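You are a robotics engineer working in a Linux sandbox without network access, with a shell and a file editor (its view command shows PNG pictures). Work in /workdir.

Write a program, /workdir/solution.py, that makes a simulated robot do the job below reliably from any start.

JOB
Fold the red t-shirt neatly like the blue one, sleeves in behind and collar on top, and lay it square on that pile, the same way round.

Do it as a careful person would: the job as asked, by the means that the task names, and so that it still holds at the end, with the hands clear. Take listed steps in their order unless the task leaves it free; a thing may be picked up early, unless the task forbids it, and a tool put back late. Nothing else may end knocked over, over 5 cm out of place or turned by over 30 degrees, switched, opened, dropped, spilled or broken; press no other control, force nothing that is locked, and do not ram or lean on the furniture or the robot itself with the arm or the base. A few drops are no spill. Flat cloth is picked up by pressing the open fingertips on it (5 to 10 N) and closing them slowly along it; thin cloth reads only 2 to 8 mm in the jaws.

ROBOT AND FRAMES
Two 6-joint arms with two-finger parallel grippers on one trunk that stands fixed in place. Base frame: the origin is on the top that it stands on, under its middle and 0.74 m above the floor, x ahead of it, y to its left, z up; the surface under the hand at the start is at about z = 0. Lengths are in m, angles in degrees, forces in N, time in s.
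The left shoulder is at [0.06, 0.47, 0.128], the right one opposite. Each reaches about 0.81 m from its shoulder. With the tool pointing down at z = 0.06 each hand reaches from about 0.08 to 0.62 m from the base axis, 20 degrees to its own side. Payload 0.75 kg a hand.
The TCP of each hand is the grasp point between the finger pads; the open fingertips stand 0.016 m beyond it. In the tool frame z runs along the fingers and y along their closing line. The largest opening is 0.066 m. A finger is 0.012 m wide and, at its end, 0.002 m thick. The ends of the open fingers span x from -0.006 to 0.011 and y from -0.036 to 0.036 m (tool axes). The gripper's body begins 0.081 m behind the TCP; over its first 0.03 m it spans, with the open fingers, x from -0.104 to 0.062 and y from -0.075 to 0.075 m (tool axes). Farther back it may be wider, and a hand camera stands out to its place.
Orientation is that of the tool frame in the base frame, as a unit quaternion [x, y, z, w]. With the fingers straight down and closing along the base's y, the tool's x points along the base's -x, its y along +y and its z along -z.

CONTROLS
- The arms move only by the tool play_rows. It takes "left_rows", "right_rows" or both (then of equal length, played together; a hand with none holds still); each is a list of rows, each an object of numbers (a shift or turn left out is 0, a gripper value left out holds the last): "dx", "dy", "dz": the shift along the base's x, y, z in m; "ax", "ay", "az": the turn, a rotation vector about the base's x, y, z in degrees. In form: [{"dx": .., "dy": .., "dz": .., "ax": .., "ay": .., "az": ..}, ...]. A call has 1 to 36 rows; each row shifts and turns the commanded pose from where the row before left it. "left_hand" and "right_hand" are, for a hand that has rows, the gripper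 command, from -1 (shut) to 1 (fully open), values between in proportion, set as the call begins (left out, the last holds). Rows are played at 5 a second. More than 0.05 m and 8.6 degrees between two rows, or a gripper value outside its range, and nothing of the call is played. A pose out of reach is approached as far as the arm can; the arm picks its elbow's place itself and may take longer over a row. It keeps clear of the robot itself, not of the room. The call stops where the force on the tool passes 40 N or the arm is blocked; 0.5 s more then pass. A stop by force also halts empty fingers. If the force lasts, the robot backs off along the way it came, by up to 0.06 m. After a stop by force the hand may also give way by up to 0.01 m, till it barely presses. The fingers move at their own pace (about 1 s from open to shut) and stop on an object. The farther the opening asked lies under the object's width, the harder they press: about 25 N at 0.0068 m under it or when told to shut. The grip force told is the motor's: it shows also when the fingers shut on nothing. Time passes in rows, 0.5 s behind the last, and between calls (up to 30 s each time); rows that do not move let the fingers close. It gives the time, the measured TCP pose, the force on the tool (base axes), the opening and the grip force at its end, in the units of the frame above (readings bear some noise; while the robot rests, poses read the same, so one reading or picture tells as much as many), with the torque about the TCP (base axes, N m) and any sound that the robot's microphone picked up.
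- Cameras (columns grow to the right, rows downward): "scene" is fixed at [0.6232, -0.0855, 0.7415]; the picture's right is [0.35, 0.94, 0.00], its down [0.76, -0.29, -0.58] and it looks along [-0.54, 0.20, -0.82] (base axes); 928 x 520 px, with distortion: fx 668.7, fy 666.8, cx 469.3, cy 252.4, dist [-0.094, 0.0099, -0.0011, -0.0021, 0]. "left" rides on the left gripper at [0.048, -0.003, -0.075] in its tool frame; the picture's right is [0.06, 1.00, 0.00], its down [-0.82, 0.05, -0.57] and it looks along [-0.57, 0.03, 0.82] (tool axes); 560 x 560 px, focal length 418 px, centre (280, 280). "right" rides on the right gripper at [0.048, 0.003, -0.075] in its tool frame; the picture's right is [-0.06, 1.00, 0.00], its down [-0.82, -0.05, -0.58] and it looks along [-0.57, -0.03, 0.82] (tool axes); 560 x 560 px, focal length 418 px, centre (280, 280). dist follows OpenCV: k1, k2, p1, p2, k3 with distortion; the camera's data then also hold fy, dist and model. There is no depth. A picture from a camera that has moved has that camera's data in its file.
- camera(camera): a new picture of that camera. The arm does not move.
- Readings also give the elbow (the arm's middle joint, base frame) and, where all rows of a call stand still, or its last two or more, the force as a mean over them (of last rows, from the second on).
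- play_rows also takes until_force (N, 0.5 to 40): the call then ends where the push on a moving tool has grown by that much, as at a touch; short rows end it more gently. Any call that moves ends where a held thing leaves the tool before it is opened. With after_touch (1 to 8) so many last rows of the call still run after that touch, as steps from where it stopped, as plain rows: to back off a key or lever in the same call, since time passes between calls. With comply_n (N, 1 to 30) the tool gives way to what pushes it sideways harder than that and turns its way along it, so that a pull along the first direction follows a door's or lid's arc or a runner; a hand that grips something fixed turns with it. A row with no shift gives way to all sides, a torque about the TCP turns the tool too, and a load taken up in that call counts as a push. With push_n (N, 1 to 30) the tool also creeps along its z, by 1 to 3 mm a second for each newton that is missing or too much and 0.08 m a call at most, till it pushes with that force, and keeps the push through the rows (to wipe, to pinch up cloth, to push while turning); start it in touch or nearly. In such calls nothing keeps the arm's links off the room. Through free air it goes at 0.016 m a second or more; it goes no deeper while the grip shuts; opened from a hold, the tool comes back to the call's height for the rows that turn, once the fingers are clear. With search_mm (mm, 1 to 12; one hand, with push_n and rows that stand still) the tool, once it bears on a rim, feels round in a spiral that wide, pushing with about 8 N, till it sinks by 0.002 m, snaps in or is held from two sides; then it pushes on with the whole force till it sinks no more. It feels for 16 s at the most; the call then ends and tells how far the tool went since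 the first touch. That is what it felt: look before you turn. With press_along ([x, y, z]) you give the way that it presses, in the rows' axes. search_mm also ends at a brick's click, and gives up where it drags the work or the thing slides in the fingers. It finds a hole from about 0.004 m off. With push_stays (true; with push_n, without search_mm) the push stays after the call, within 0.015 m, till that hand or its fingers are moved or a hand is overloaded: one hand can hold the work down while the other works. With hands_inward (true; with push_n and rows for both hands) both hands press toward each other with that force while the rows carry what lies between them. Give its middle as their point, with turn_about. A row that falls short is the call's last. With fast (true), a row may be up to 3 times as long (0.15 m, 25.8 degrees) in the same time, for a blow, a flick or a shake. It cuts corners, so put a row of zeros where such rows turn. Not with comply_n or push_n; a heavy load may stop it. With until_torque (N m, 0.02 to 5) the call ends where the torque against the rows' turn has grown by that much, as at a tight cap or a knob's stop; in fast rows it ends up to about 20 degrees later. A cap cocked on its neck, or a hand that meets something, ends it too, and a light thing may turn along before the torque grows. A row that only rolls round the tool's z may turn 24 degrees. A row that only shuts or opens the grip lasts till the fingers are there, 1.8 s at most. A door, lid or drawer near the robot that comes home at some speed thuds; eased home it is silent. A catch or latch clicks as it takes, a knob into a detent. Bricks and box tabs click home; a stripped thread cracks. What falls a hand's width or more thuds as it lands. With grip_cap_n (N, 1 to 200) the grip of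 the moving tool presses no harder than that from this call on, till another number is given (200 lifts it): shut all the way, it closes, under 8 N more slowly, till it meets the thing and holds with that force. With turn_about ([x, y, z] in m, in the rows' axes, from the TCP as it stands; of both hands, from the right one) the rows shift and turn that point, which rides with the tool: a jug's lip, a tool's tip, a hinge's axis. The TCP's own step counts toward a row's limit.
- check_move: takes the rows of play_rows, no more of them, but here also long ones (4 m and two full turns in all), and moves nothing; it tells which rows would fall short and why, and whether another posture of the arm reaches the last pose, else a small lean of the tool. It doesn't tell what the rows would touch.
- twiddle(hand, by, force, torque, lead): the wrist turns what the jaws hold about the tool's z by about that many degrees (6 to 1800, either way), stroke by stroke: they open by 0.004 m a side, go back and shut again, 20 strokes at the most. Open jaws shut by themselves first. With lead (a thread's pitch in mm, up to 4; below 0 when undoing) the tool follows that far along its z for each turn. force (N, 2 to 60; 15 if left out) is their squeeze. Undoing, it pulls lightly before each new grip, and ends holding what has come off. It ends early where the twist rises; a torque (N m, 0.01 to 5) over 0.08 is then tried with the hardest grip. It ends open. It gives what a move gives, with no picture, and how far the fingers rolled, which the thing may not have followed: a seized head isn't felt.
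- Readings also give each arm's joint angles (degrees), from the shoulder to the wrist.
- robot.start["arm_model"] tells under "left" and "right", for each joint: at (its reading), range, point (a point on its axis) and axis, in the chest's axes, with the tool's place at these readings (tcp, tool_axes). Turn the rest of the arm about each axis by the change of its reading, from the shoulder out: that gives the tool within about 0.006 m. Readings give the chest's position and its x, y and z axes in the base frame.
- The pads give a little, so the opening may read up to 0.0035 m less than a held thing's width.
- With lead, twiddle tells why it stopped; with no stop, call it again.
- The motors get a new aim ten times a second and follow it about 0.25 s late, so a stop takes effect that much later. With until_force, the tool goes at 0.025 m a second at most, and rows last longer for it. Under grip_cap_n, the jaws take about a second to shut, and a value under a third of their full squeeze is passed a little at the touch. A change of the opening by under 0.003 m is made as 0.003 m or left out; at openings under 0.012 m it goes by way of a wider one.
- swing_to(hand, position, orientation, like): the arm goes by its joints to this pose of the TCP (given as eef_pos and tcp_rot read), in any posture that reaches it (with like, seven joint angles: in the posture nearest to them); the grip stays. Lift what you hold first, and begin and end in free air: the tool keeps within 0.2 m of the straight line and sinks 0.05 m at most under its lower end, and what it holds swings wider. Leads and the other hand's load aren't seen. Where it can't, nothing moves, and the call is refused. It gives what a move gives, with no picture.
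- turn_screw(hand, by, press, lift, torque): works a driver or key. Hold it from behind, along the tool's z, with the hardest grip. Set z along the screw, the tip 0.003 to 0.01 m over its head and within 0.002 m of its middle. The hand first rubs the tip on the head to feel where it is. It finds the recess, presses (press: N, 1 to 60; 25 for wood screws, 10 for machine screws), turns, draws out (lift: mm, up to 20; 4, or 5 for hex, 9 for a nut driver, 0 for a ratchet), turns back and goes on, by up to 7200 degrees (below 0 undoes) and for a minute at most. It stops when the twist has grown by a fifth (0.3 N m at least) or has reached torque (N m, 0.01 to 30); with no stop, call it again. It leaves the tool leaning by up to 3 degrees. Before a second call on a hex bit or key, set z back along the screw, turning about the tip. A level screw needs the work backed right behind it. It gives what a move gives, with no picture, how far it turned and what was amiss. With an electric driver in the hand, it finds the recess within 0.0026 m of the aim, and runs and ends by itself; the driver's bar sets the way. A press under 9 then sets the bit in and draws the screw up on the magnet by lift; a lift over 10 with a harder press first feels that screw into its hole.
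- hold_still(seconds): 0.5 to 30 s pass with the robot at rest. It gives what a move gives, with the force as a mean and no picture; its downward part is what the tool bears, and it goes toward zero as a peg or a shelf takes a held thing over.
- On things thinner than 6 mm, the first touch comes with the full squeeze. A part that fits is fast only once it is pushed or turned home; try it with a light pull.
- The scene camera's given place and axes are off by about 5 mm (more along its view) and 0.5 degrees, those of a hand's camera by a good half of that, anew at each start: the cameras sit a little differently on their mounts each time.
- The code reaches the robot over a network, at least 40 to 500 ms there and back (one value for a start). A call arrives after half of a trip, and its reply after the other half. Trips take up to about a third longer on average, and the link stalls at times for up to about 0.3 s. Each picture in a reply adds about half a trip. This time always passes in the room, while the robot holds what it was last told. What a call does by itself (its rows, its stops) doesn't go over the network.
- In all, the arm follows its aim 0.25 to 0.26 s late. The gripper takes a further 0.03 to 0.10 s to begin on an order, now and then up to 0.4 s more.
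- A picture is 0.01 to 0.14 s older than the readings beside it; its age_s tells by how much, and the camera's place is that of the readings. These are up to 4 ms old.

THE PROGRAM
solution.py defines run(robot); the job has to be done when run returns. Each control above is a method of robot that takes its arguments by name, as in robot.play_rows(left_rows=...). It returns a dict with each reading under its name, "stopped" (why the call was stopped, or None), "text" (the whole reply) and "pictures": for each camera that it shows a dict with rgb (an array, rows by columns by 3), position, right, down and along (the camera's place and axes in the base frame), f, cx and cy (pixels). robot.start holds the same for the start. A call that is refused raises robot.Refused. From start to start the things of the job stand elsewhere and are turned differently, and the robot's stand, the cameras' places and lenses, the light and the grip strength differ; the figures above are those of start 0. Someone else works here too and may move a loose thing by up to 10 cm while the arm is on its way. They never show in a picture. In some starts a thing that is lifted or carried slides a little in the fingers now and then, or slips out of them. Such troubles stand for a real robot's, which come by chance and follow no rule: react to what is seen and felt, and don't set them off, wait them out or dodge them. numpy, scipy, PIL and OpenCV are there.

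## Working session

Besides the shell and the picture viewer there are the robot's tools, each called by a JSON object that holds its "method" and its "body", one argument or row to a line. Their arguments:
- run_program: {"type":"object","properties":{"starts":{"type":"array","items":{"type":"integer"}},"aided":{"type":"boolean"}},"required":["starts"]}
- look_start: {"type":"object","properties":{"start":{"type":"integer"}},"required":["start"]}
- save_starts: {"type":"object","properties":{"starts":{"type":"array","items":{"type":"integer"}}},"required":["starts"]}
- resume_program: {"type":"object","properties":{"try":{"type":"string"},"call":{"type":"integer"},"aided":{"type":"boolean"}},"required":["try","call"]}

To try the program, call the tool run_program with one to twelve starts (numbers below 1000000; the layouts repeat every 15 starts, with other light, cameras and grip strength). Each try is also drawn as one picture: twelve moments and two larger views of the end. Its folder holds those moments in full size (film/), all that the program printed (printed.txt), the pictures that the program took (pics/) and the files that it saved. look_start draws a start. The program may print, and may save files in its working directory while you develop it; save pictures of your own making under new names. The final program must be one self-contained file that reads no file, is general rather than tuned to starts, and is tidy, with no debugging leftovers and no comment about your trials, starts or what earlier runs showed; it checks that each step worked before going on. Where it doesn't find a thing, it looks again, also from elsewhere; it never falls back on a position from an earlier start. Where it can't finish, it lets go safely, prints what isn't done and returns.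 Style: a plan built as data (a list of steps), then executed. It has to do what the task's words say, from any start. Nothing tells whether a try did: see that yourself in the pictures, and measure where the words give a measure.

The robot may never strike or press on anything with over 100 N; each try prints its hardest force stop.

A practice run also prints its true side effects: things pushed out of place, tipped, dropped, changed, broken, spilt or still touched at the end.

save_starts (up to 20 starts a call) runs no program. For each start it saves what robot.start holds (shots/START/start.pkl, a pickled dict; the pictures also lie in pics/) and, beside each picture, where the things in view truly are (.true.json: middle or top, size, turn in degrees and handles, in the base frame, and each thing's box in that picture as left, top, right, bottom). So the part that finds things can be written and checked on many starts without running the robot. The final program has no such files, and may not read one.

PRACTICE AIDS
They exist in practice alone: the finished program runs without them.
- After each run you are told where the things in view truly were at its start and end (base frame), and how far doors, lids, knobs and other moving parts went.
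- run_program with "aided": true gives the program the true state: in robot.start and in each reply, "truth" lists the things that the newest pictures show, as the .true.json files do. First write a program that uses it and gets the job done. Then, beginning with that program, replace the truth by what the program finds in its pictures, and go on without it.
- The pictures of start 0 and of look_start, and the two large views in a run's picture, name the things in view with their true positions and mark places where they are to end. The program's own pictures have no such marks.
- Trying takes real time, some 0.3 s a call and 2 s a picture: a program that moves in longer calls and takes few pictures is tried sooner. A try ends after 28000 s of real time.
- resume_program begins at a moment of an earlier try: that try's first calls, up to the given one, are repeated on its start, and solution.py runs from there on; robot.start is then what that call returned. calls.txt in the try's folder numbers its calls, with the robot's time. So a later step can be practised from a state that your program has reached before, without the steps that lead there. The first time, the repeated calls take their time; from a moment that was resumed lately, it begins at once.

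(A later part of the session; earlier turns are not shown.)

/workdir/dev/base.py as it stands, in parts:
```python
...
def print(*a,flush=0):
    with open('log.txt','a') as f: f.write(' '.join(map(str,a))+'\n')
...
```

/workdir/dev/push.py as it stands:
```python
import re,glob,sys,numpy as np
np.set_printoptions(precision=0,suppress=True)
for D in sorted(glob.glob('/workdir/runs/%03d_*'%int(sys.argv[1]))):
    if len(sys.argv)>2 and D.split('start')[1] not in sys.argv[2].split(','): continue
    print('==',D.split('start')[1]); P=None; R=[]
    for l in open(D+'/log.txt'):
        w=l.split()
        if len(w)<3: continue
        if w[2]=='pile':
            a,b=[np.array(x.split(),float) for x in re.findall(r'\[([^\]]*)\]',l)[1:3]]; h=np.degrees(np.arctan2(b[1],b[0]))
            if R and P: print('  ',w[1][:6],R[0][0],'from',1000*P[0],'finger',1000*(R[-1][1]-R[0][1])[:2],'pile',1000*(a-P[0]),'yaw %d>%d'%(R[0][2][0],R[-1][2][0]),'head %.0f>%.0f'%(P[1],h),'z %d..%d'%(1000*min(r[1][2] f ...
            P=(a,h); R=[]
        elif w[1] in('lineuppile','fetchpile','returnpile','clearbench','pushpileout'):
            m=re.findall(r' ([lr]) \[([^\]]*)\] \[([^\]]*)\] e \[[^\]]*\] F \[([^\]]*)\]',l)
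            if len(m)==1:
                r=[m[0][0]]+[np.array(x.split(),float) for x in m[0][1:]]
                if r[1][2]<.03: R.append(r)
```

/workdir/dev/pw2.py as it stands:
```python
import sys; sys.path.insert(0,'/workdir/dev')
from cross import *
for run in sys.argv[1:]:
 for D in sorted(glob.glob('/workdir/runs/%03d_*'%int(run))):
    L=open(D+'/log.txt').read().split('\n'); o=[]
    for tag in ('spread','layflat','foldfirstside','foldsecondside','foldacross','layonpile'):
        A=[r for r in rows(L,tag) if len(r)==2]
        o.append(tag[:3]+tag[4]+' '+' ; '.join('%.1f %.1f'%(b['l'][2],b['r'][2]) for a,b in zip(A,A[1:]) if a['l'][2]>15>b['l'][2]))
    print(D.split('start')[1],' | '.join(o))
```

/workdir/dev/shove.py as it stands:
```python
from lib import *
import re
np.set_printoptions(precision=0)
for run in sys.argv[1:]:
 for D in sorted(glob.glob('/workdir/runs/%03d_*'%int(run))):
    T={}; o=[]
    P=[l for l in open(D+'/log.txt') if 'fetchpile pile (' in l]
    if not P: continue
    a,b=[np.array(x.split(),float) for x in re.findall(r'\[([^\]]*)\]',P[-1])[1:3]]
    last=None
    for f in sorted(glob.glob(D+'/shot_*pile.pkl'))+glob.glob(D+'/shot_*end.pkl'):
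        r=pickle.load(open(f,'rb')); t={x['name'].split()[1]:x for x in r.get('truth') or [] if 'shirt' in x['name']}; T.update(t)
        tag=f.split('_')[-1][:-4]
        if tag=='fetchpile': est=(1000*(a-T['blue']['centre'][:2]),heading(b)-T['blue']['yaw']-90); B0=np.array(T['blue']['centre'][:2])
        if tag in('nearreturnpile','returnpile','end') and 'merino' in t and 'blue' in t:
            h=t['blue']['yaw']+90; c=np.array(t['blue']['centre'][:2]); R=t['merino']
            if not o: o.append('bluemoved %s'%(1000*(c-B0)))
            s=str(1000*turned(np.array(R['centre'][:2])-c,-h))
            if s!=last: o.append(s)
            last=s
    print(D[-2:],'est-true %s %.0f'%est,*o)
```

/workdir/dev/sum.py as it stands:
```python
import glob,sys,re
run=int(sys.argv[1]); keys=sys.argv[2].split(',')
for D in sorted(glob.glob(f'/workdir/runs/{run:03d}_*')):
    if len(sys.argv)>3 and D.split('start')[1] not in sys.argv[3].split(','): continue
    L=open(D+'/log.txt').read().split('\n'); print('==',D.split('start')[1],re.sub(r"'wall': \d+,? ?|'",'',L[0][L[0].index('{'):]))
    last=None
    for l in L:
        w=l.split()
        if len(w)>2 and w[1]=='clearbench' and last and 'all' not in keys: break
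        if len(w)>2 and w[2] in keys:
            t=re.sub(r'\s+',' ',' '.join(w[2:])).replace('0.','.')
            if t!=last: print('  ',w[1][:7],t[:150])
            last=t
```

```bash
cd /workdir/dev; python3 shove.py 14 17; python3 push.py 17 | grep -v "lineup\|fetchp"; cat land.py; python3 land.py 17
```

```text
15 est-true [-4. -2.] -1 bluemoved [-1.  0.] [-9.  8.] [-8.  6.] [-8.  5.]
16 est-true [-3. -1.] 1 bluemoved [0. 0.] [-2. -1.] [-2. -3.] [-2. -4.]
17 est-true [-4. -3.] 1 bluemoved [0. 0.] [-12.  -2.] [-11.  -5.] [-12.  -6.]
18 est-true [-6.  3.] -1 bluemoved [0. 0.] [-6. -1.] [-4. -5.] [-4. -6.]
19 est-true [-2. -1.] 1 bluemoved [0. 0.] [-5.  2.] [-4. -3.]
21 est-true [ 0. -2.] 1 bluemoved [-1. -1.] [-18.  -7.] [-18.  -9.] [-17. -11.] [-14. -11.]
22 est-true [1. 3.] -1 bluemoved [0. 0.] [-8. -2.] [-6. -7.]
23 est-true [-5.  2.] 1 bluemoved [0. 0.] [-9. -4.] [-7. -6.] [-6. -7.]
25 est-true [-5.  1.] -0 bluemoved [0. 0.] [ 6. -1.] [ 8. -1.] [ 8. -3.]
27 est-true [-2.  2.] -0 bluemoved [0. 0.] [-10.  -0.] [-10.  -3.] [-9. -2.]
29 est-true [0. 2.] -1 bluemoved [0. 0.] [-14.  -6.] [-13.  -8.] [-13.  -9.]
15 est-true [-4. -2.] -0 bluemoved [0. 0.] [-10.   4.] [-7. -3.] [-6. -8.]
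16 est-true [-3. -2.] 1 bluemoved [0. 0.] [ 4. -0.] [ 5. -6.] [ 6. -8.]
17 est-true [-3. -2.] 1 bluemoved [0. 0.] [-11.   2.] [-10.  -5.] [-10.  -7.]
18 est-true [-5.  1.] -0 bluemoved [0. 0.] [-6.  1.] [-6. -8.] [ -5. -12.] [ -4. -11.]
19 est-true [-3. -1.] -0 bluemoved [0. 0.] [-7.  5.] [-4.  0.] [-4. -4.]
21 est-true [ 0. -1.] 1 bluemoved [0. 0.] [-14.  -8.] [-13. -12.] [-14. -16.] [-11. -16.]
22 est-true [2. 4.] -0 bluemoved [0. 0.] [-9. -3.] [ -7. -13.] [ -7. -16.]
23 est-true [-4.  2.] 0 bluemoved [0. 0.] [-8. -5.] [ -7. -10.] [ -7. -12.]
25 est-true [-6.  2.] -0 bluemoved [0. 0.] [-5. -7.] [ -5. -13.] [ -4. -16.]
26 est-true [ 0. -3.] 0 bluemoved [0. 0.] [-18.   2.] [-15.  -1.] [-14.  -4.]
27 est-true [-3.  0.] 1 bluemoved [-6. -2.] [-4.  2.] [-3. -1.] [-4. -3.]
29 est-true [0. 2.] -1 bluemoved [0. 0.] [-8. -9.] [ -7. -14.] [ -7. -17.]
== 15
   return r from [ 277. -108.] finger [  98. -175.] pile [  41. -167.] yaw -84>-90 head 6>-2 z 2..13 F 9.0
   return r from [ 318. -275.] finger [  38. -131.] pile [  16. -123.] yaw -92>-90 head -2>-1 z 5..14 F 6.0
== 16
   return r from [ 310. -111.] finger [  27. -325.] pile [   2. -308.] yaw -88>-89 head 3>-4 z 3..14 F 8.0
   return r from [ 312. -419.] finger [  15. -134.] pile [  -3. -121.] yaw -93>-89 head -4>-2 z 7..12 F 4.0
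== 17
   return r from [ 314. -107.] finger [  84. -331.] pile [  53. -315.] yaw -88>-90 head 3>-3 z 2..15 F 9.0
   return r from [ 367. -422.] finger [  13. -137.] pile [   5. -125.] yaw -93>-90 head -3>-3 z 6..12 F 4.0
== 18
   return r from [ 296. -106.] finger [  98. -374.] pile [  53. -356.] yaw -85>-90 head 5>-1 z 2..14 F 10.0
   return r from [ 349. -462.] finger [  29. -139.] pile [  10. -125.] yaw -91>-90 head -1>-1 z 6..13 F 5.0
   return r from [ 359. -587.] finger [38.  4.] pile [11.  2.] yaw 0>0 head -1>1 z 10..11 F 3.0
== 19
   return r from [ 270. -105.] finger [ 132. -223.] pile [  88. -212.] yaw -82>-88 head 8>1 z 4..14 F 8.0
== 21
   return l from [298. -24.] finger [  72. -161.] pile [  25. -144.] yaw -86>-88 head 4>-2 z 8..12 F 9.0
   return r from [ 323. -168.] finger [  32. -137.] pile [  14. -118.] yaw -92>-88 head -2>1 z 5..13 F 9.0
   return r from [ 337. -286.] finger [70. -2.] pile [53.  3.] yaw 2>2 head 1>3 z 9..12 F 4.0
== 22
   return r from [315. -98.] finger [  76. -383.] pile [  21. -356.] yaw -94>-90 head -4>-15 z 2..14 F 11.0
   return r from [ 336. -454.] finger [ -11. -134.] pile [ -19. -108.] yaw -105>-95 head -15>-12 z 6..13 F 4.0
== 23
   return r from [ 296. -108.] finger [ 101. -328.] pile [  44. -311.] yaw -88>-90 head 1>-2 z 4..13 F 10.0
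== 25
   return r from [ 301. -107.] finger [  94. -221.] pile [  21. -209.] yaw -88>-89 head 3>-1 z 5..14 F 9.0
   return r from [ 322. -316.] finger [  37. -136.] pile [   6. -120.] yaw -91>-88 head -1>-2 z 6..12 F 4.0
== 26
   return l from [274.  66.] finger [ 121. -146.] pile [  78. -158.] yaw -77>-90 head 13>-6 z 9..11 F 5.0
   return r from [352. -92.] finger [  12. -121.] pile [  27. -103.] yaw -96>-90 head -6>4 z 3..16 F 10.0
== 27
   return r from [ 293. -106.] finger [  84. -171.] pile [  27. -153.] yaw -86>-90 head 4>-5 z 4..14 F 10.0
   return r from [ 320. -259.] finger [  26. -141.] pile [   2. -117.] yaw -95>-90 head -5>-4 z 4..12 F 5.0
== 29
   return r from [297. -95.] finger [ 102. -286.] pile [  24. -259.] yaw -89>-90 head 1>-4 z 1..15 F 9.0
   return r from [ 321. -354.] finger [  30. -146.] pile [   3. -123.] yaw -94>-90 head -4>-3 z 8..12 F 5.0
from cross import *
for D in sorted(glob.glob('/workdir/runs/%03d_*'%int(sys.argv[1]))):
    L=open(D+'/log.txt').read().split('\n')
    A=[r for r in rows(L,'layonpile') if len(r)==2]; I=[i for i,r in enumerate(A) if r['l'][2]<15]
    if not I: continue
    hd=lambda r:np.degrees(np.arctan2(-(r['l'][0]-r['r'][0])[0],(r['l'][0]-r['r'][0])[1]))
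    N=[float(l[l.index('neat'):].split(']')[1].split()[0]) for l in L if '] layonpile neat' in l]
    P=[l for l in L if 'fetchpile pile (' in l][-1]; u=np.array(re.findall(r'\[([^\]]*)\]',P)[2].split(),float)
    print(D[-2:],'before %.0f pile %.0f after %.0f |'%(N[0],np.degrees(np.arctan2(u[1],u[0])),N[-1]),' | '.join('h%.0f z%d,%d'%(hd(r),r['l'][0][2]*1000,r['r'][0][2]*1000) for r in A[I[0]:I[-1]+3]),A[I[-1]]['l'][1],A[I[-1]]['r'][1],A[I[-1]]['l'][2],A[I[-1]]['r'][2])
15 before -2 pile 6 after 10 | h-4 z9,15 | h-3 z11,16 | h0 z59,60 | h6 z135,137 | h6 z131,135 | h4 z125,118 | h7 z101,89 | h4 z56,63 | h5 z55,62 | h5 z118,135 [-85.  23. -31.] [95. 14. 24.] 6.1 5.7
16 before 0 pile 3 after 0 | h-2 z8,7 | h-1 z9,13 | h3 z61,65 | h3 z133,135 | h3 z131,134 | h1 z124,121 | h4 z89,88 | h3 z67,61 | h2 z65,58 | h1 z130,133 [-87.  22. -34.] [93. 16. 30.] 5.3 5.8
17 before -4 pile 3 after 2 | h-6 z12,12 | h-6 z14,17 | h-0 z54,61 | h1 z133,134 | h2 z132,132 | h3 z122,123 | h3 z89,88 | h2 z69,60 | h1 z68,58 | h2 z130,132 [-87.  22. -32.] [92. 19. 27.] 5.0 5.8
18 before -1 pile 5 after 4 | h-4 z10,8 | h-2 z13,13 | h4 z57,66 | h6 z133,136 | h5 z131,130 | h3 z126,124 | h5 z92,89 | h5 z66,60 | h5 z63,60 | h3 z126,130 [-85.  23. -30.] [95. 16. 26.] 4.7 6.0
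19 before -6 pile 8 after 8 | h-9 z5,11 | h-7 z7,15 | h-1 z63,63 | h7 z135,135 | h8 z132,132 | h7 z123,124 | h8 z99,87 | h9 z59,59 | h8 z56,54 | h10 z117,129 [-82.  25. -30.] [98. 13. 23.] 5.3 6.3
21 before 0 pile 4 after -2 | h1 z8,8 | h-0 z10,10 | h2 z62,65 | h3 z135,135 | h4 z131,131 | h4 z123,123 | h5 z92,87 | h3 z62,64 | h3 z61,63 | h1 z126,131 [-86.  22. -29.] [94. 19. 31.] 6.0 7.5
22 before -0 pile -4 after -7 | h-1 z13,6 | h-2 z15,14 | h1 z54,66 | h-4 z133,135 | h-4 z131,133 | h-5 z122,120 | h-5 z89,88 | h-5 z59,60 | h-6 z59,55 | h-4 z133,132 [-94.  18. -34.] [86. 22. 29.] 6.4 5.6
23 before -2 pile 1 after -0 | h-2 z14,9 | h-4 z14,13 | h2 z54,65 | h1 z134,135 | h1 z131,131 | h1 z123,124 | h1 z89,88 | h1 z58,62 | h1 z58,61 | h1 z131,131 [-89.  21. -33.] [91. 16. 28.] 6.3 6.7
25 before -4 pile 3 after -4 | h-4 z0,6 | h-3 z6,13 | h-2 z66,66 | h3 z135,136 | h2 z132,131 | h4 z124,124 | h3 z92,89 | h3 z67,62 | h1 z64,57 | h1 z126,133 [-87.  22. -34.] [92. 16. 30.] 4.0 5.5
26 before -5 pile 12 after 16 | h-3 z9,11 | h-3 z15,13 | h-1 z64,59 | h12 z135,135 | h12 z131,132 | h11 z123,124 | h12 z93,89 | h12 z57,58 | h12 z56,58 | h12 z127,133 [-78.  24. -15.] [102.  16.  23.] 5.1 7.3
27 before -6 pile 4 after 5 | h-6 z10,8 | h-6 z11,14 | h-1 z58,66 | h4 z134,136 | h4 z131,133 | h4 z123,122 | h3 z95,87 | h4 z63,60 | h4 z63,60 | h3 z125,131 [-86.  23. -33.] [94. 14. 29.] 5.3 5.9
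29 before -5 pile 1 after -4 | h-7 z10,2 | h-7 z12,13 | h-1 z61,66 | h1 z134,135 | h1 z132,132 | h2 z122,122 | h1 z90,87 | h2 z67,62 | h0 z65,57 | h1 z129,131 [-88.  21. -30.] [91. 19. 29.] 6.2 6.2
```

```bash
cd /workdir/dev; python3 - <<'E'
import cv2,glob,numpy as np
ims=[]
for f in ['018_start33/film/09_341s.png','018_start33/film/08_274s.png']:
    im=cv2.imread('/workdir/runs/'+f); print(im.shape); h,w=im.shape[:2]
    ims.append(cv2.resize(im[int(.2*h):int(.65*h),int(.28*w):int(.55*w)],(640,600),interpolation=cv2.INTER_CUBIC))
cv2.imwrite('/workdir/pics/m.png',np.hstack(ims))
E
```

```text
(400, 640, 3)
(400, 640, 3)
```

View /workdir/start0/pics/000_scene.png

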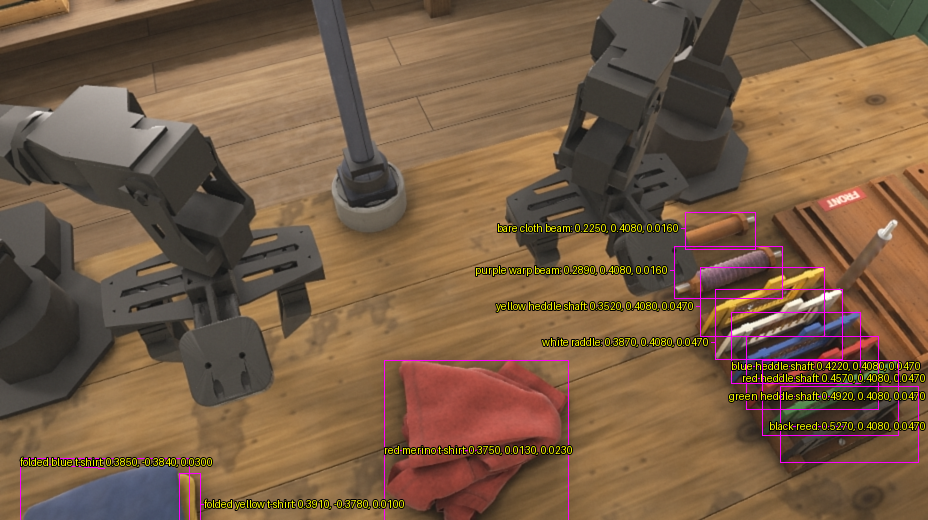

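```bash
cd /workdir; for r in 17 18; do python3 dev/sum.py $r laid | paste - - | cut -c1-120; done; python3 dev/pw2.py 17; python3 dev/pw2.py 18; python3 dev/sum.py 18 hem,front,side1,neat,laid,tips,SETBACK,all 41,56
```

```text
== 15 {lax: 1}	   layonpi laid [-.005 .003] 4.031 (.195 .189) collar -.002 .790 bare .286 .462
== 16 {lax: 1, slack0: -0.006}	   layonpi laid [.011 . ] -2.218 (.197 .161) collar .008 .759 bare .183 .391
== 17 {lax: 1, least: 0.04}	   layonpi laid [-.003 .004] -.842 (.199 .191) collar -.024 .781 bare .162 .371
== 18 {lax: 1, slack0: -0.006, arch: 0.85}	   layonpi laid [.001 .002] -1.253 (.201 .184) collar -.004 .818 bare .132 .3
== 19 {lax: 1, slack0: -0.006}	   layonpi laid [-.001 .007] -.265 (.197 .194) collar -.014 .723 bare .234 .448
== 21 {lax: 1}	   layonpi laid [-.009 -.007] -6.424 (.197 .193) collar -.014 .688 bare .343 .578
== 22 {lax: 1, slack0: -0.006, least: 0.04}	   layonpi laid [-.002 -.007] -2.426 (.193 .188) collar .002 .745 bare .150 
== 23 {lax: 1}	   layonpi laid [-.003 -.001] -1.899 (.195 .182) collar .006 .701 bare .184 .396
== 25 {lax: 1, slack0: -0.006, arch: 0.85}	   layonpi laid [ .004 -.004] -6.934 (.206 .163) collar .003 .631 bare .290 .
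== 26 {lax: 1}	   layonpi laid [-.009 .001] 3.637 (.209 .223) collar -.005 .705 bare .278 .494
== 27 {lax: 1, slack0: -0.006}	   layonpi laid [-.004 .002] 1.141 (.192 .180) collar -.013 .751 bare .304 .505
== 29 {lax: 1}	   layonpi laid [-.002 -.011] -5.654 (.204 .190) collar .009 .725 bare .231 .443
== 30 {}	   layonpi laid [. .005] 6.960 (.198 .196) collar -.006 .774 bare .262 .460
== 31 {}	   layonpi laid [ .007 -.001] -2.500 (.196 .182) collar .001 .755 bare .184 .386
== 32 {}	   layonpi laid [.003 .003] .571 (.193 .182) collar -.010 .750 bare .161 .366
== 33 {}	   layonpi laid [-.002 -.005] -6.429 (.213 .191) collar -.002 .720 bare .155 .339
== 35 {}	   layonpi laid [ .003 -.003] -4.049 (.190 .172) collar -.004 .739 bare .153 .337
== 36 {}	   layonpi laid [-.007 .005] -4.013 (.201 .187) collar -.003 .685 bare .321 .553
== 37 {}	   layonpi laid [-.003 -. ] -2.692 (.195 .170) collar -.004 .742 bare .156 .338
== 39 {}	   layonpi laid [.001 .005] 1.082 (.195 .181) collar .000 .743 bare .130 .329
== 40 {}	   layonpi laid [ .003 -.004] -5.134 (.210 .188) collar -.015 .677 bare .277 .497
== 41 {}	   layonpi laid [-.012 .009] 1.945 (.196 .197) collar .028 .748 bare .243 .457
== 43 {}	   layonpi laid [ .002 -.01 ] -7.421 (.202 .202) collar -.016 .745 bare .221 .440
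== 56 {}	   layonpi laid [-.016 .001] 6.086 (.200 .200) collar .035 .660 bare .271 .489
15 spra 3.4 2.3 | layl 3.8 2.9 | folf 3.4 3.6 | fols 3.4 3.4 | fola 4.7 4.4 | layn 6.7 6.5
16 spra 3.1 2.7 | layl 3.2 3.2 | folf 4.1 4.1 | fols 2.9 3.2 | fola 6.3 5.3 | layn 5.6 6.1
17 spra 3.2 2.2 | layl 3.0 3.5 | folf 3.8 3.5 | fols 2.9 5.1 | fola 2.9 2.6 | layn 5.8 7.0
18 spra 3.5 3.5 | layl 3.7 3.5 | folf 5.3 3.7 | fols 2.7 4.5 | fola 4.3 3.7 | layn 5.5 6.7
19 spra 2.9 4.6 | layl 3.4 2.7 | folf 4.0 4.6 | fols 2.5 4.0 | fola 4.2 5.8 | layn 5.3 6.9
21 spra 3.3 2.4 | layl 3.9 2.4 | folf 4.2 3.6 | fols 3.9 2.4 | fola 3.9 4.5 | layn 6.6 8.4
22 spra 3.2 6.0 | layl 3.7 2.9 | folf 4.5 3.7 | fols 3.0 4.2 | fola 4.0 2.4 | layn 6.6 6.2
23 spra 3.3 3.0 | layl 3.0 3.3 | folf 4.1 4.1 | fols 2.6 3.7 | fola 4.1 5.9 | layn 6.7 7.0
25 spra 1.8 2.2 | layl 3.5 3.0 | folf 4.0 3.7 | fols 3.0 2.7 | fola 0.0 7.0 ; 1.8 6.0 | layn 4.5 5.7
26 spra 3.1 3.5 | layl 2.2 2.2 | folf 3.7 4.0 | fols 2.0 2.2 | fola 3.7 7.0 | layn 5.5 7.5
27 spra 4.3 3.3 | layl 4.0 3.0 | folf 4.3 4.3 | fols 2.3 5.3 | fola 4.3 8.3 | layn 5.3 6.3
29 spra 3.7 3.4 | layl 3.1 2.5 | folf 5.0 4.3 | fols 2.2 4.0 | fola 3.1 3.7 | layn 6.8 6.5
30 spra 3.4 2.2 | layl 3.1 2.5 ; 2.5 3.1 | folf 4.0 3.4 | fols 3.1 4.0 | fola 6.2 6.8 | layn 6.2 5.0
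31 spra 2.4 2.4 | layl 3.3 3.1 | folf 3.3 4.0 | fols 4.4 3.5 | fola 3.7 3.3 | layn 5.9 6.2
32 spra 3.4 2.5 | layl 4.0 4.0 | folf 4.7 4.3 | fols 2.5 4.3 | fola 3.1 4.3 | layn 7.1 5.6
33 spra 3.0 6.7 | layl 3.5 3.5 | folf 4.3 4.3 | fols 2.4 3.5 | fola 4.6 4.9 | layn 7.0 7.8
35 spra 4.6 2.3 | layl 3.2 3.4 | folf 4.0 3.8 | fols 6.8 2.5 | fola 3.4 3.2 | layn 4.4 5.7
36 spra 3.5 2.8 | layl 3.8 4.2 | folf 4.1 3.8 | fols 6.2 3.4 | fola 2.5 4.6 | layn 5.4 5.4
37 spra 4.3 2.2 | layl 3.4 4.1 | folf 4.6 4.2 | fols 2.5 3.8 | fola 2.9 3.1 | layn 8.0 6.5
39 spra 3.4 2.5 | layl 3.4 4.2 | folf 2.8 5.0 | fols 7.0 6.4 | fola 6.4 5.0 | layn 5.9 4.5
40 spra 2.2 0.0 ; 2.9 4.8 | layl 3.2 2.6 | folf 4.6 4.0 | fols 2.9 2.2 | fola 7.0 4.6 | layn 5.9 7.4
41 spra 3.4 4.3 ; 2.2 4.3 | layl 2.2 2.5 ; 1.9 3.7 | folf 4.3 4.0 | fols 2.5 3.4 | fola 3.4 5.0 | layn 6.8 5.0
43 spra 3.0 1.4 | layl 3.5 3.5 ; 2.7 2.4 | folf 4.6 4.1 | fols 3.0 3.8 | fola 2.2 6.2 | layn 3.2 5.9
56 spra 3.6 3.4 | layl 1.5 2.2 ; 3.6 4.6 | folf 4.3 4.1 | fols 3.6 2.2 | fola 3.6 3.6 | layn 6.3 6.1
== 41 {}
   spread tips as found .198 .027
   spread hem [.46 .132] [ .999 -.049] .003 .291 (([.109 .994] .003) ([-.034 -.999] .004)) .085
   layflat hem [.128 .136] [-.997 -.079] .004 .272 (([ .092 -.996] .003) ([-.039 .999] .006)) .110
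   layflat front skew -.015 (.043 .030)
   layflat SETBACK the shirt lies in folds
   layflat hem [.13 .121] [-.996 -.087] .004 .272 (([ .085 -.996] .004) ([-.043 .999] .006)) .110
   layflat hem [.131 .135] [-1. -.025] .002 .279 (([-.002 -1. ] .002) ([-.029 1. ] .005)) .111
   layflat front skew -.016 (.031 .033)
   foldfir hem [.13 .131] [-1. -.025] .002 .278 (([-.004 -1. ] .002) ([-.027 1. ] .005)) .111
   foldfir side1 [.214 .105] [-1. -.009] .003 waist .088 neck .113 taper -.076
   foldsec neat [.305 .103] 91.031 (.393 .171) fill .894
   turnlen neat [.316 .064] 179.500 (.394 .172) fill .881
   foldacr neat [.413 .06 ] -1.625 (.188 .174) fill .903
   slideas neat [.413 .06 ] -1.575 (.188 .174) fill .904
   slideas neat [.531 .069] -1.696 (.189 .173) fill .906
   layonpi neat [.53 .069] -1.655 (.187 .173) fill .914
   layonpi neat [.262 .07 ] 22.445 (.189 .182) fill .884
   layonpi laid [-.012 .009] 1.945 (.196 .197) collar .028 .748 bare .243 .457
   layonpi SETBACK the collar is not in the middle
   clearbe SETBACK the pile is not in its place
   spread tips anyhow .154 .022
   spread hem [.421 .111] [ .999 -.039] .074 .241 (([.276 .961] .018) ([ .494 -.869] .024)) .051
   spread SETBACK the hem does not lie straight
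   spread tips drawn out .267 .051
   spread hem [.408 .134] [ .967 -.255] .086 .194 (([-.398 .917] .053) ([ .537 -.844] .031)) .047
   spread SETBACK the hem does not lie straight
   spread tips drawn by a tip .304 .047
   spread hem [.407 .111] [ .699 -.715] .075 .321 (([.573 .82 ] .025) ([-.525 -.851] .087)) .042
   spread SETBACK the hem does not lie straight
   spread tips drawn by a tip .315 .041
   spread hem [.412 .117] [ .918 -.397] .068 .232 (([.312 .95 ] .026) ([ .422 -.906] .019)) .052
   spread SETBACK the hem does not lie straight
   spread tips drawn by a tip .308 .052
   spread hem [.467 .137] [ .872 -.489] .059 .283 (([.262 .965] .013) ([ .304 -.953] .043)) .057
   spread SETBACK the hem does not lie straight
   spread tips drawn by a tip .427 .057
== 56 {}
   spread tips as found .197 .026
   spread hem [.46 .132] [1. .] .002 .293 (([.049 .999] .004) ([ . -1.] .000)) .085
   layflat hem [.144 .131] [-1. -.017] .004 .270 (([ .035 -.999] .004) ([-.02 1. ] .004)) .105
   layflat front skew -.006 (.035 .028)
   layflat SETBACK the shirt lies in folds
   layflat hem [.144 .128] [-1. -.011] .004 .270 (([ .036 -.999] .005) ([-.007 1. ] .003)) .105
   layflat hem [.131 .13 ] [-.999 -.032] .005 .270 (([ .065 -.998] .002) ([.037 .999] .006)) .099
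   layflat front skew -.002 (.048 .031)
   foldfir hem [.131 .125] [-1. -.026] .005 .270 (([ .061 -.998] .003) ([.041 .999] .005)) .099
   foldfir side1 [.215 .105] [-.999 -.039] .003 waist .094 neck .109 taper -.055
   foldsec neat [.316 .103] 92.227 (.391 .191) fill .908
   turnlen neat [.322 .056] -18.000 (.398 .194) fill .876
   foldacr neat [.417 .059] -.500 (.196 .192) fill .910
   slideas neat [.535 .074] -3.119 (.197 .195) fill .881
   layonpi neat [.535 .074] -3.186 (.195 .195) fill .886
   layonpi neat [.263 .06 ] 18.086 (.196 .201) fill .887
   layonpi laid [-.016 .001] 6.086 (.200 .200) collar .035 .660 bare .271 .489
   layonpi SETBACK the collar is not in the middle
   clearbe SETBACK the pile is not in its place
   spread tips anyhow .161 .022
   spread hem [.376 .133] [ .624 -.781] .100 .290 (([.363 .932] .023) ([-.97 .244] .075)) .041
   spread SETBACK the hem does not lie straight
   spread tips drawn out .313 .041
   spread hem [.415 .115] [ .935 -.355] .097 .231 (([.877 .48 ] .085) ([ .35 -.937] .006)) .042
   spread SETBACK the hem does not lie straight
   spread tips drawn by a tip .289 .042
   spread hem [.356 .082] [ .892 -.452] .138 .196 (([.541 .841] .009) ([ .072 -.997] .027)) .029
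   spread SETBACK the hem does not lie straight
   spread tips drawn by a tip .238 .029
```

```bash
cd /workdir/dev; python3 top.py 6 300 .26 18:41,56:spread,layflat@0_2,foldfirstside,foldsecondside,foldacross 17:26:spread,layflat,foldfirstside,foldsecondside,foldacross,layonpile@1 18:36:spread,layflat,foldfirstside,foldsecondside,foldacross,layonpile@1
```

```text
(no output)
```

View /workdir/pics/m.png

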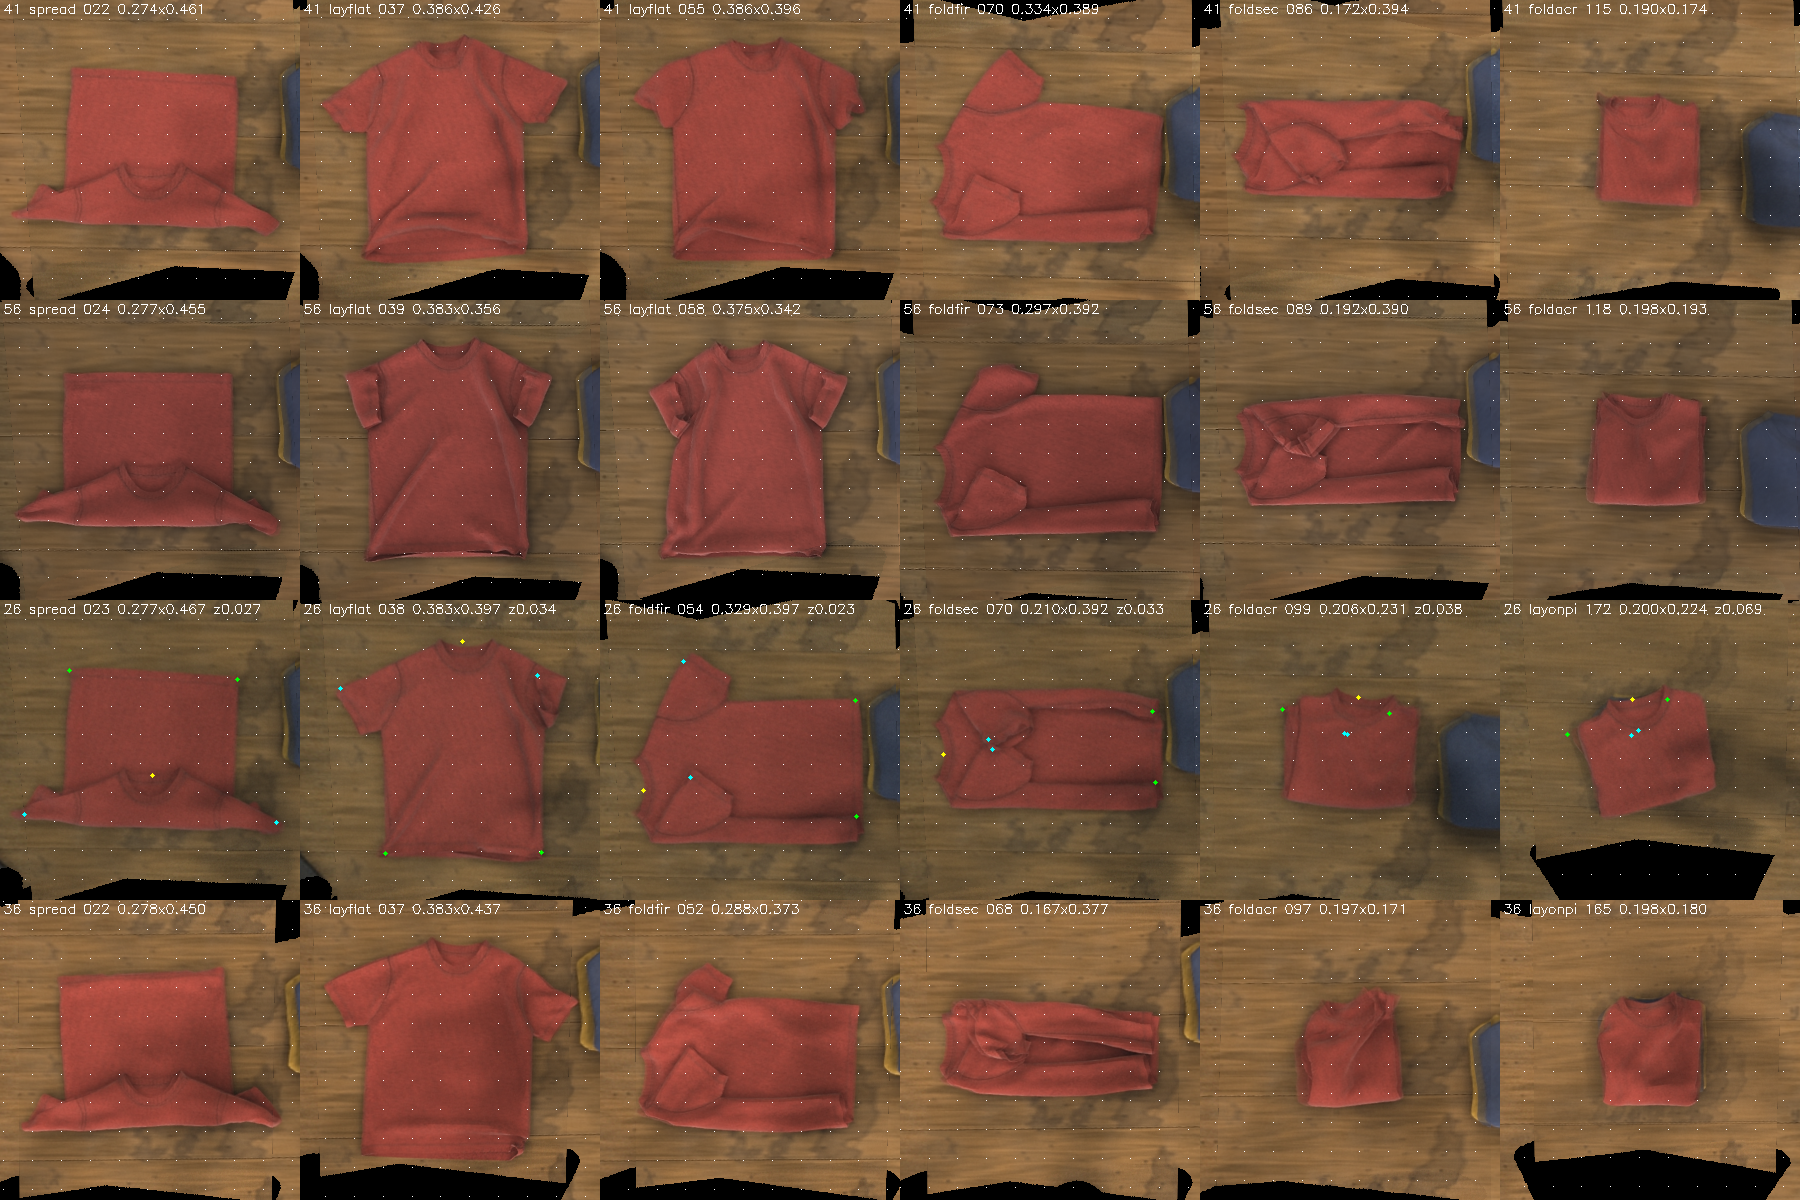

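```bash
cd /workdir/dev; for r in 13 14; do python3 sum.py $r none | cut -c1-110; python3 pw2.py $r | cut -c1-130; done; grep "spread" ../runs/018_start41/log.txt | sed -n 16,45p | cut -c1-150; python3 top.py 6 300 .28 18:41:spread@1_9 18:56:spread@1_9
```

```text
== 15 {patience: 0, lax: 1, peek: 1}
== 16 {patience: 0, lax: 1, peek: 1, high: 0.03, float: 0.006, op1: 0.056}
== 17 {patience: 0, lax: 1, peek: 1, high: 0.1, deep3: 0.024, op3: 0.052, float: 0.006}
== 18 {patience: 0, lax: 1, peek: 1, wipe: 0.04, wipeup: 0.004, wipestep: 0.02, op1: 0.044}
== 19 {patience: 0, lax: 1, peek: 1, high: 0.03, deep3: 0.012, op3: 0.038, op1: 0.056, in1: 0.034, float: 0.00
== 21 {patience: 0, lax: 1, peek: 1, high: 0.1, inset3: 0.028, float: 0.006, op4: 0.05, deep: 0.016, gather: 0
== 22 {patience: 0, lax: 1, peek: 1, deep3: 0.024, op3: 0.052, inset3: 0.028, wipe: 0.04, wipeup: 0.004, wipes
== 23 {patience: 0, lax: 1, peek: 1, high: 0.03, op4: 0.05, deep: 0.016, gather: 0.026, op1: 0.044, in1: 0.034
== 25 {patience: 0, lax: 1, peek: 1, deep3: 0.012, op3: 0.038, inset: 0.016, float: 0.006}
== 26 {patience: 0, lax: 1, peek: 1, inset: 0.016, arch: 0.9, float: 0.006}
== 27 {patience: 0, lax: 1, peek: 1, high: 0.1, arch: 0.9, wipe: 0.04, wipeup: 0.004, wipestep: 0.02}
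== 29 {patience: 0, lax: 1, peek: 1, deep3: 0.008, op3: 0.05, high: 0.045, op1: 0.056}
15 spra 3.6 3.2 | layl 2.3 2.5 | folf 2.7 3.8 | fols 2.5 3.4 | fola 3.8 4.9 | layn 5.3 4.6
16 spra 3.1 1.9 | layl 3.2 3.6 | folf 3.7 7.0 | fols 2.6 3.7 | fola 4.4 3.6 | layn 3.9 5.3
17 spra 3.4 2.6 | layl 3.5 3.4 | folf 3.4 4.2 | fols 4.3 4.0 | fola 3.5 5.3 | layn 4.6 6.1
18 spra 3.2 4.0 | layl 3.5 3.2 | folf 3.5 4.0 | fols 2.7 7.0 | fola 3.2 7.0 | layn 6.0 4.3
19 spra 3.2 2.5 | layl 3.2 2.4 | folf 3.4 5.0 | fols 3.0 3.9 | fola 2.5 3.0 | layn 5.3 5.1
21 spra 3.9 2.7 | layl 2.7 2.4 | folf 3.6 3.9 | fols 4.2 3.0 | fola 4.8 3.6 | layn 4.2 6.6
22 spra 3.2 6.6 | layl 3.7 2.7 | folf 4.7 3.9 | fols 2.9 6.5 | fola 4.0 4.4 | layn 6.8 7.8
23 spra 3.3 3.0 | layl 3.0 3.3 | folf 4.1 4.1 | fols 2.2 4.4 | fola 2.6 5.2 | layn 7.8 7.8
25 spra 1.8 2.2 | layl 2.5 3.0 | folf 3.7 4.5 | fols 3.0 6.0 | fola 1.5 4.0 | layn 2.5 6.3
26 spra 3.3 3.7 | layl 2.2 2.2 | folf 4.0 4.2 | fols 2.2 2.6 | fola 5.5 5.5 | layn 6.6 3.5
27 spra 4.3 2.6 | layl 3.3 2.3 ; 3.0 3.0 | folf  | fols  | fola  | layn 
29 spra 4.3 4.7 | layl 3.7 2.5 | folf 3.7 3.7 | fols 2.5 3.4 | fola 1.2 3.4 | layn 5.9 8.1
== 15 {lax: 1, peek: 1}
== 16 {lax: 1, peek: 1, land: 0.022}
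== 17 {lax: 1, peek: 1, least: 0.04}
== 18 {lax: 1, peek: 1, arch: 0.85}
== 19 {lax: 1, peek: 1, high: 0.06}
== 21 {lax: 1, peek: 1, land: 0.022, arch: 0.85}
== 22 {lax: 1, peek: 1, least: 0.04}
== 23 {lax: 1, peek: 1, high: 0.1}
== 25 {lax: 1, peek: 1, deep3: 0.024, op3: 0.052, land: 0.036}
== 26 {lax: 1, peek: 1}
== 27 {lax: 1, peek: 1}
== 29 {lax: 1, peek: 1, arch: 0.85, land: 0.022}
15 spra 3.4 2.3 | layl 3.2 2.3 | folf 4.7 4.4 | fols 4.7 8.4 | fola 6.8 6.8 | layn 5.9 2.7
16 spra 3.1 1.5 | layl 3.1 2.7 | folf 3.2 3.7 | fols 2.7 2.2 | fola 3.9 3.7 | layn 5.3 5.1
17 spra 3.2 2.7 | layl 3.4 3.0 | folf 3.5 4.5 | fols 3.5 4.3 | fola 2.9 3.8 | layn 6.2 6.9
18 spra 3.5 4.3 | layl 3.0 3.5 | folf 4.3 4.5 | fols 2.7 7.0 | fola 5.0 4.5 | layn 5.7 6.3
19 spra 3.2 5.0 | layl 2.9 2.9 | folf 3.2 4.5 | fols 2.5 4.8 | fola 3.9 3.2 | layn 5.8 6.1
21 spra 3.3 2.4 | layl 3.0 3.6 | folf 3.9 4.2 | fols 2.7 2.4 | fola 3.6 5.1 | layn 6.6 7.8
22 spra 3.2 5.2 | layl 3.6 2.7 | folf 4.5 3.9 | fols 2.7 6.3 | fola 3.9 4.5 | layn 6.4 7.0
23 spra 4.1 3.0 | layl 3.7 3.0 | folf 4.4 4.4 | fols 3.3 4.8 | fola 3.3 4.4 | layn 5.2 5.9
25 spra 1.8 6.7 | layl 3.2 3.0 | folf 4.0 3.7 | fols 3.2 3.7 | fola 3.2 4.0 | layn 5.5 6.0
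26 spra 3.3 2.2 ; 2.2 2.6 ; 3.1 2.0 | layl 2.2 2.4 ; 2.0 2.0 | folf 4.0 3.5 ; 4.2 4.4 | fols 5.5 2.9 ; 3.5 2.9 | fola 3.1 4.0 | la
27 spra 4.6 3.0 | layl 3.3 2.3 | folf 4.0 4.0 | fols 6.6 3.6 | fola 4.6 5.0 | layn 5.6 6.3
29 spra 3.7 5.9 | layl 3.4 2.8 | folf 4.3 4.3 | fols 2.8 3.7 | fola 5.6 4.7 | layn 6.5 7.7
[3037] spread begin
[3041] spread #267 t472 l [0.346 0.172 0.473] [ 77  11 -67] e [ 1  0 -3] F [4 0 4] w66.0 r [ 0.318 -0.155  0.48 ] [-73   9  74] e [-4 -3  2] F [0 1 2]
[3046] spread tips anyhow 0.154 0.022
[3051] spread #270 t476 r [ 0.329 -0.299  0.332] [0 9 1] e [-1  1  2] F [2 0 2] w66.0 
[3055] spread #271 t479 l [0.611 0.077 0.154] [-35  30 -22] e [-6  5 -6] F [-8  6 -2] w31.9 
[3059] spread #272 t481 l [0.619 0.073 0.066] [-36  28 -20] e [1 1 6] F [0 1 2] w31.9 
[3061] spread moved 0.000
[3076] spread #274 t482 l [0.617 0.072 0.014] [-36  27 -19] e [-1  0  4] F [ 0 -1  2] w31.9 
[3091] spread #275 t483 l [0.618 0.071 0.007] [-36  27 -20] e [ 1 -1 -7] F [1 0 4] w31.9 
[3112] spread #276 t484 l [0.618 0.071 0.005] [-36  27 -20] e [ 1  0 -2] F [-4  4  6] w31.9 
[3243] spread #277 t490 l [0.616 0.068 0.004] [-36  27 -20] e [-2 -3 -1] F [-3  1  5] w2.8 
[3353] spread #278 t498 l [0.269 0.07  0.121] [-36   7  -1] e [-1  7 -4] F [-2  5 -2] w2.5 
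[3368] spread #279 t499 l [ 0.182 -0.001  0.01 ] [-36   0   1] e [ 3  1 -1] F [-2  6  1] w2.5 
[3379] spread #280 t501 l [ 0.182 -0.001  0.01 ] [-36   0   1] e [0 0 0] F [0 3 0] w39.4 
[3388] spread #281 t502 l [ 0.181 -0.003  0.078] [-36   0   2] e [ -1  -2 -12] F [ 1  0 -2] w39.4 
[3395] spread #282 t505 l [0.309 0.13  0.478] [ 86   7 -57] e [ 6 -7  5] F [ 1 -1 -3] w66.0 r [ 0.246 -0.095  0.473] [-79   6  72] e [ 4  2 -4] F [3 2
[3399] spread #285 t508 l [0.221 0.085 0.477] [ 88   3 -57] e [ 3 -3  4] F [ 2 -3  4] w66.0 r [ 0.175 -0.068  0.468] [-86   3  69] e [-3  4 -8] F [ 0 
[3402] spread hem [0.421 0.111] [ 0.999 -0.039] 0.074 0.241 (([0.276 0.961] 0.018) ([ 0.494 -0.869] 0.024)) 0.051
[3402] spread SETBACK the hem does not lie straight 
[3404] spread #288 t510 l [0.222 0.085 0.477] [ 88   3 -57] e [ 1  0 -1] F [ 2 -3  4] w66.0 r [ 0.175 -0.069  0.469] [-86   3  69] e [1 0 1] F [ 0 -1 
[3405] spread #289 t510 l [0.222 0.085 0.477] [ 88   3 -57] e [0 0 0] F [ 3 -2  4] w66.0 r [ 0.175 -0.069  0.469] [-86   3  69] e [0 0 0] F [ 0 -1 -1]
[3405] spread begin
[3405] spread tips drawn out 0.267 0.051
[3408] spread #290 t513 r [ 0.326 -0.302  0.343] [1 7 1] e [-3 -2 13] F [-1  0  0] w66.0 
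[3413] spread #291 t517 l [0.416 0.091 0.162] [-46  -1   0] e [-12   8   2] F [-6  6 -3] w31.9 
[3414] spread #292 t518 l [0.43  0.081 0.065] [-47   1   0] e [ 1 -1  5] F [ 1 -1  2] w31.9 
[3415] spread moved 0.000
[3419] spread #294 t520 l [0.431 0.081 0.012] [-47   0   0] e [ 2 -1  2] F [0 0 2] w31.9 
[3427] spread #295 t521 l [0.431 0.081 0.003] [-47   0   0] e [ 1  0 -8] F [ 0 -1  2] w31.9 
[3436] spread #296 t522 l [0.432 0.08  0.003] [-47   1   0] e [ 1 -1 -1] F [ 1 -1 10] w31.9 
```

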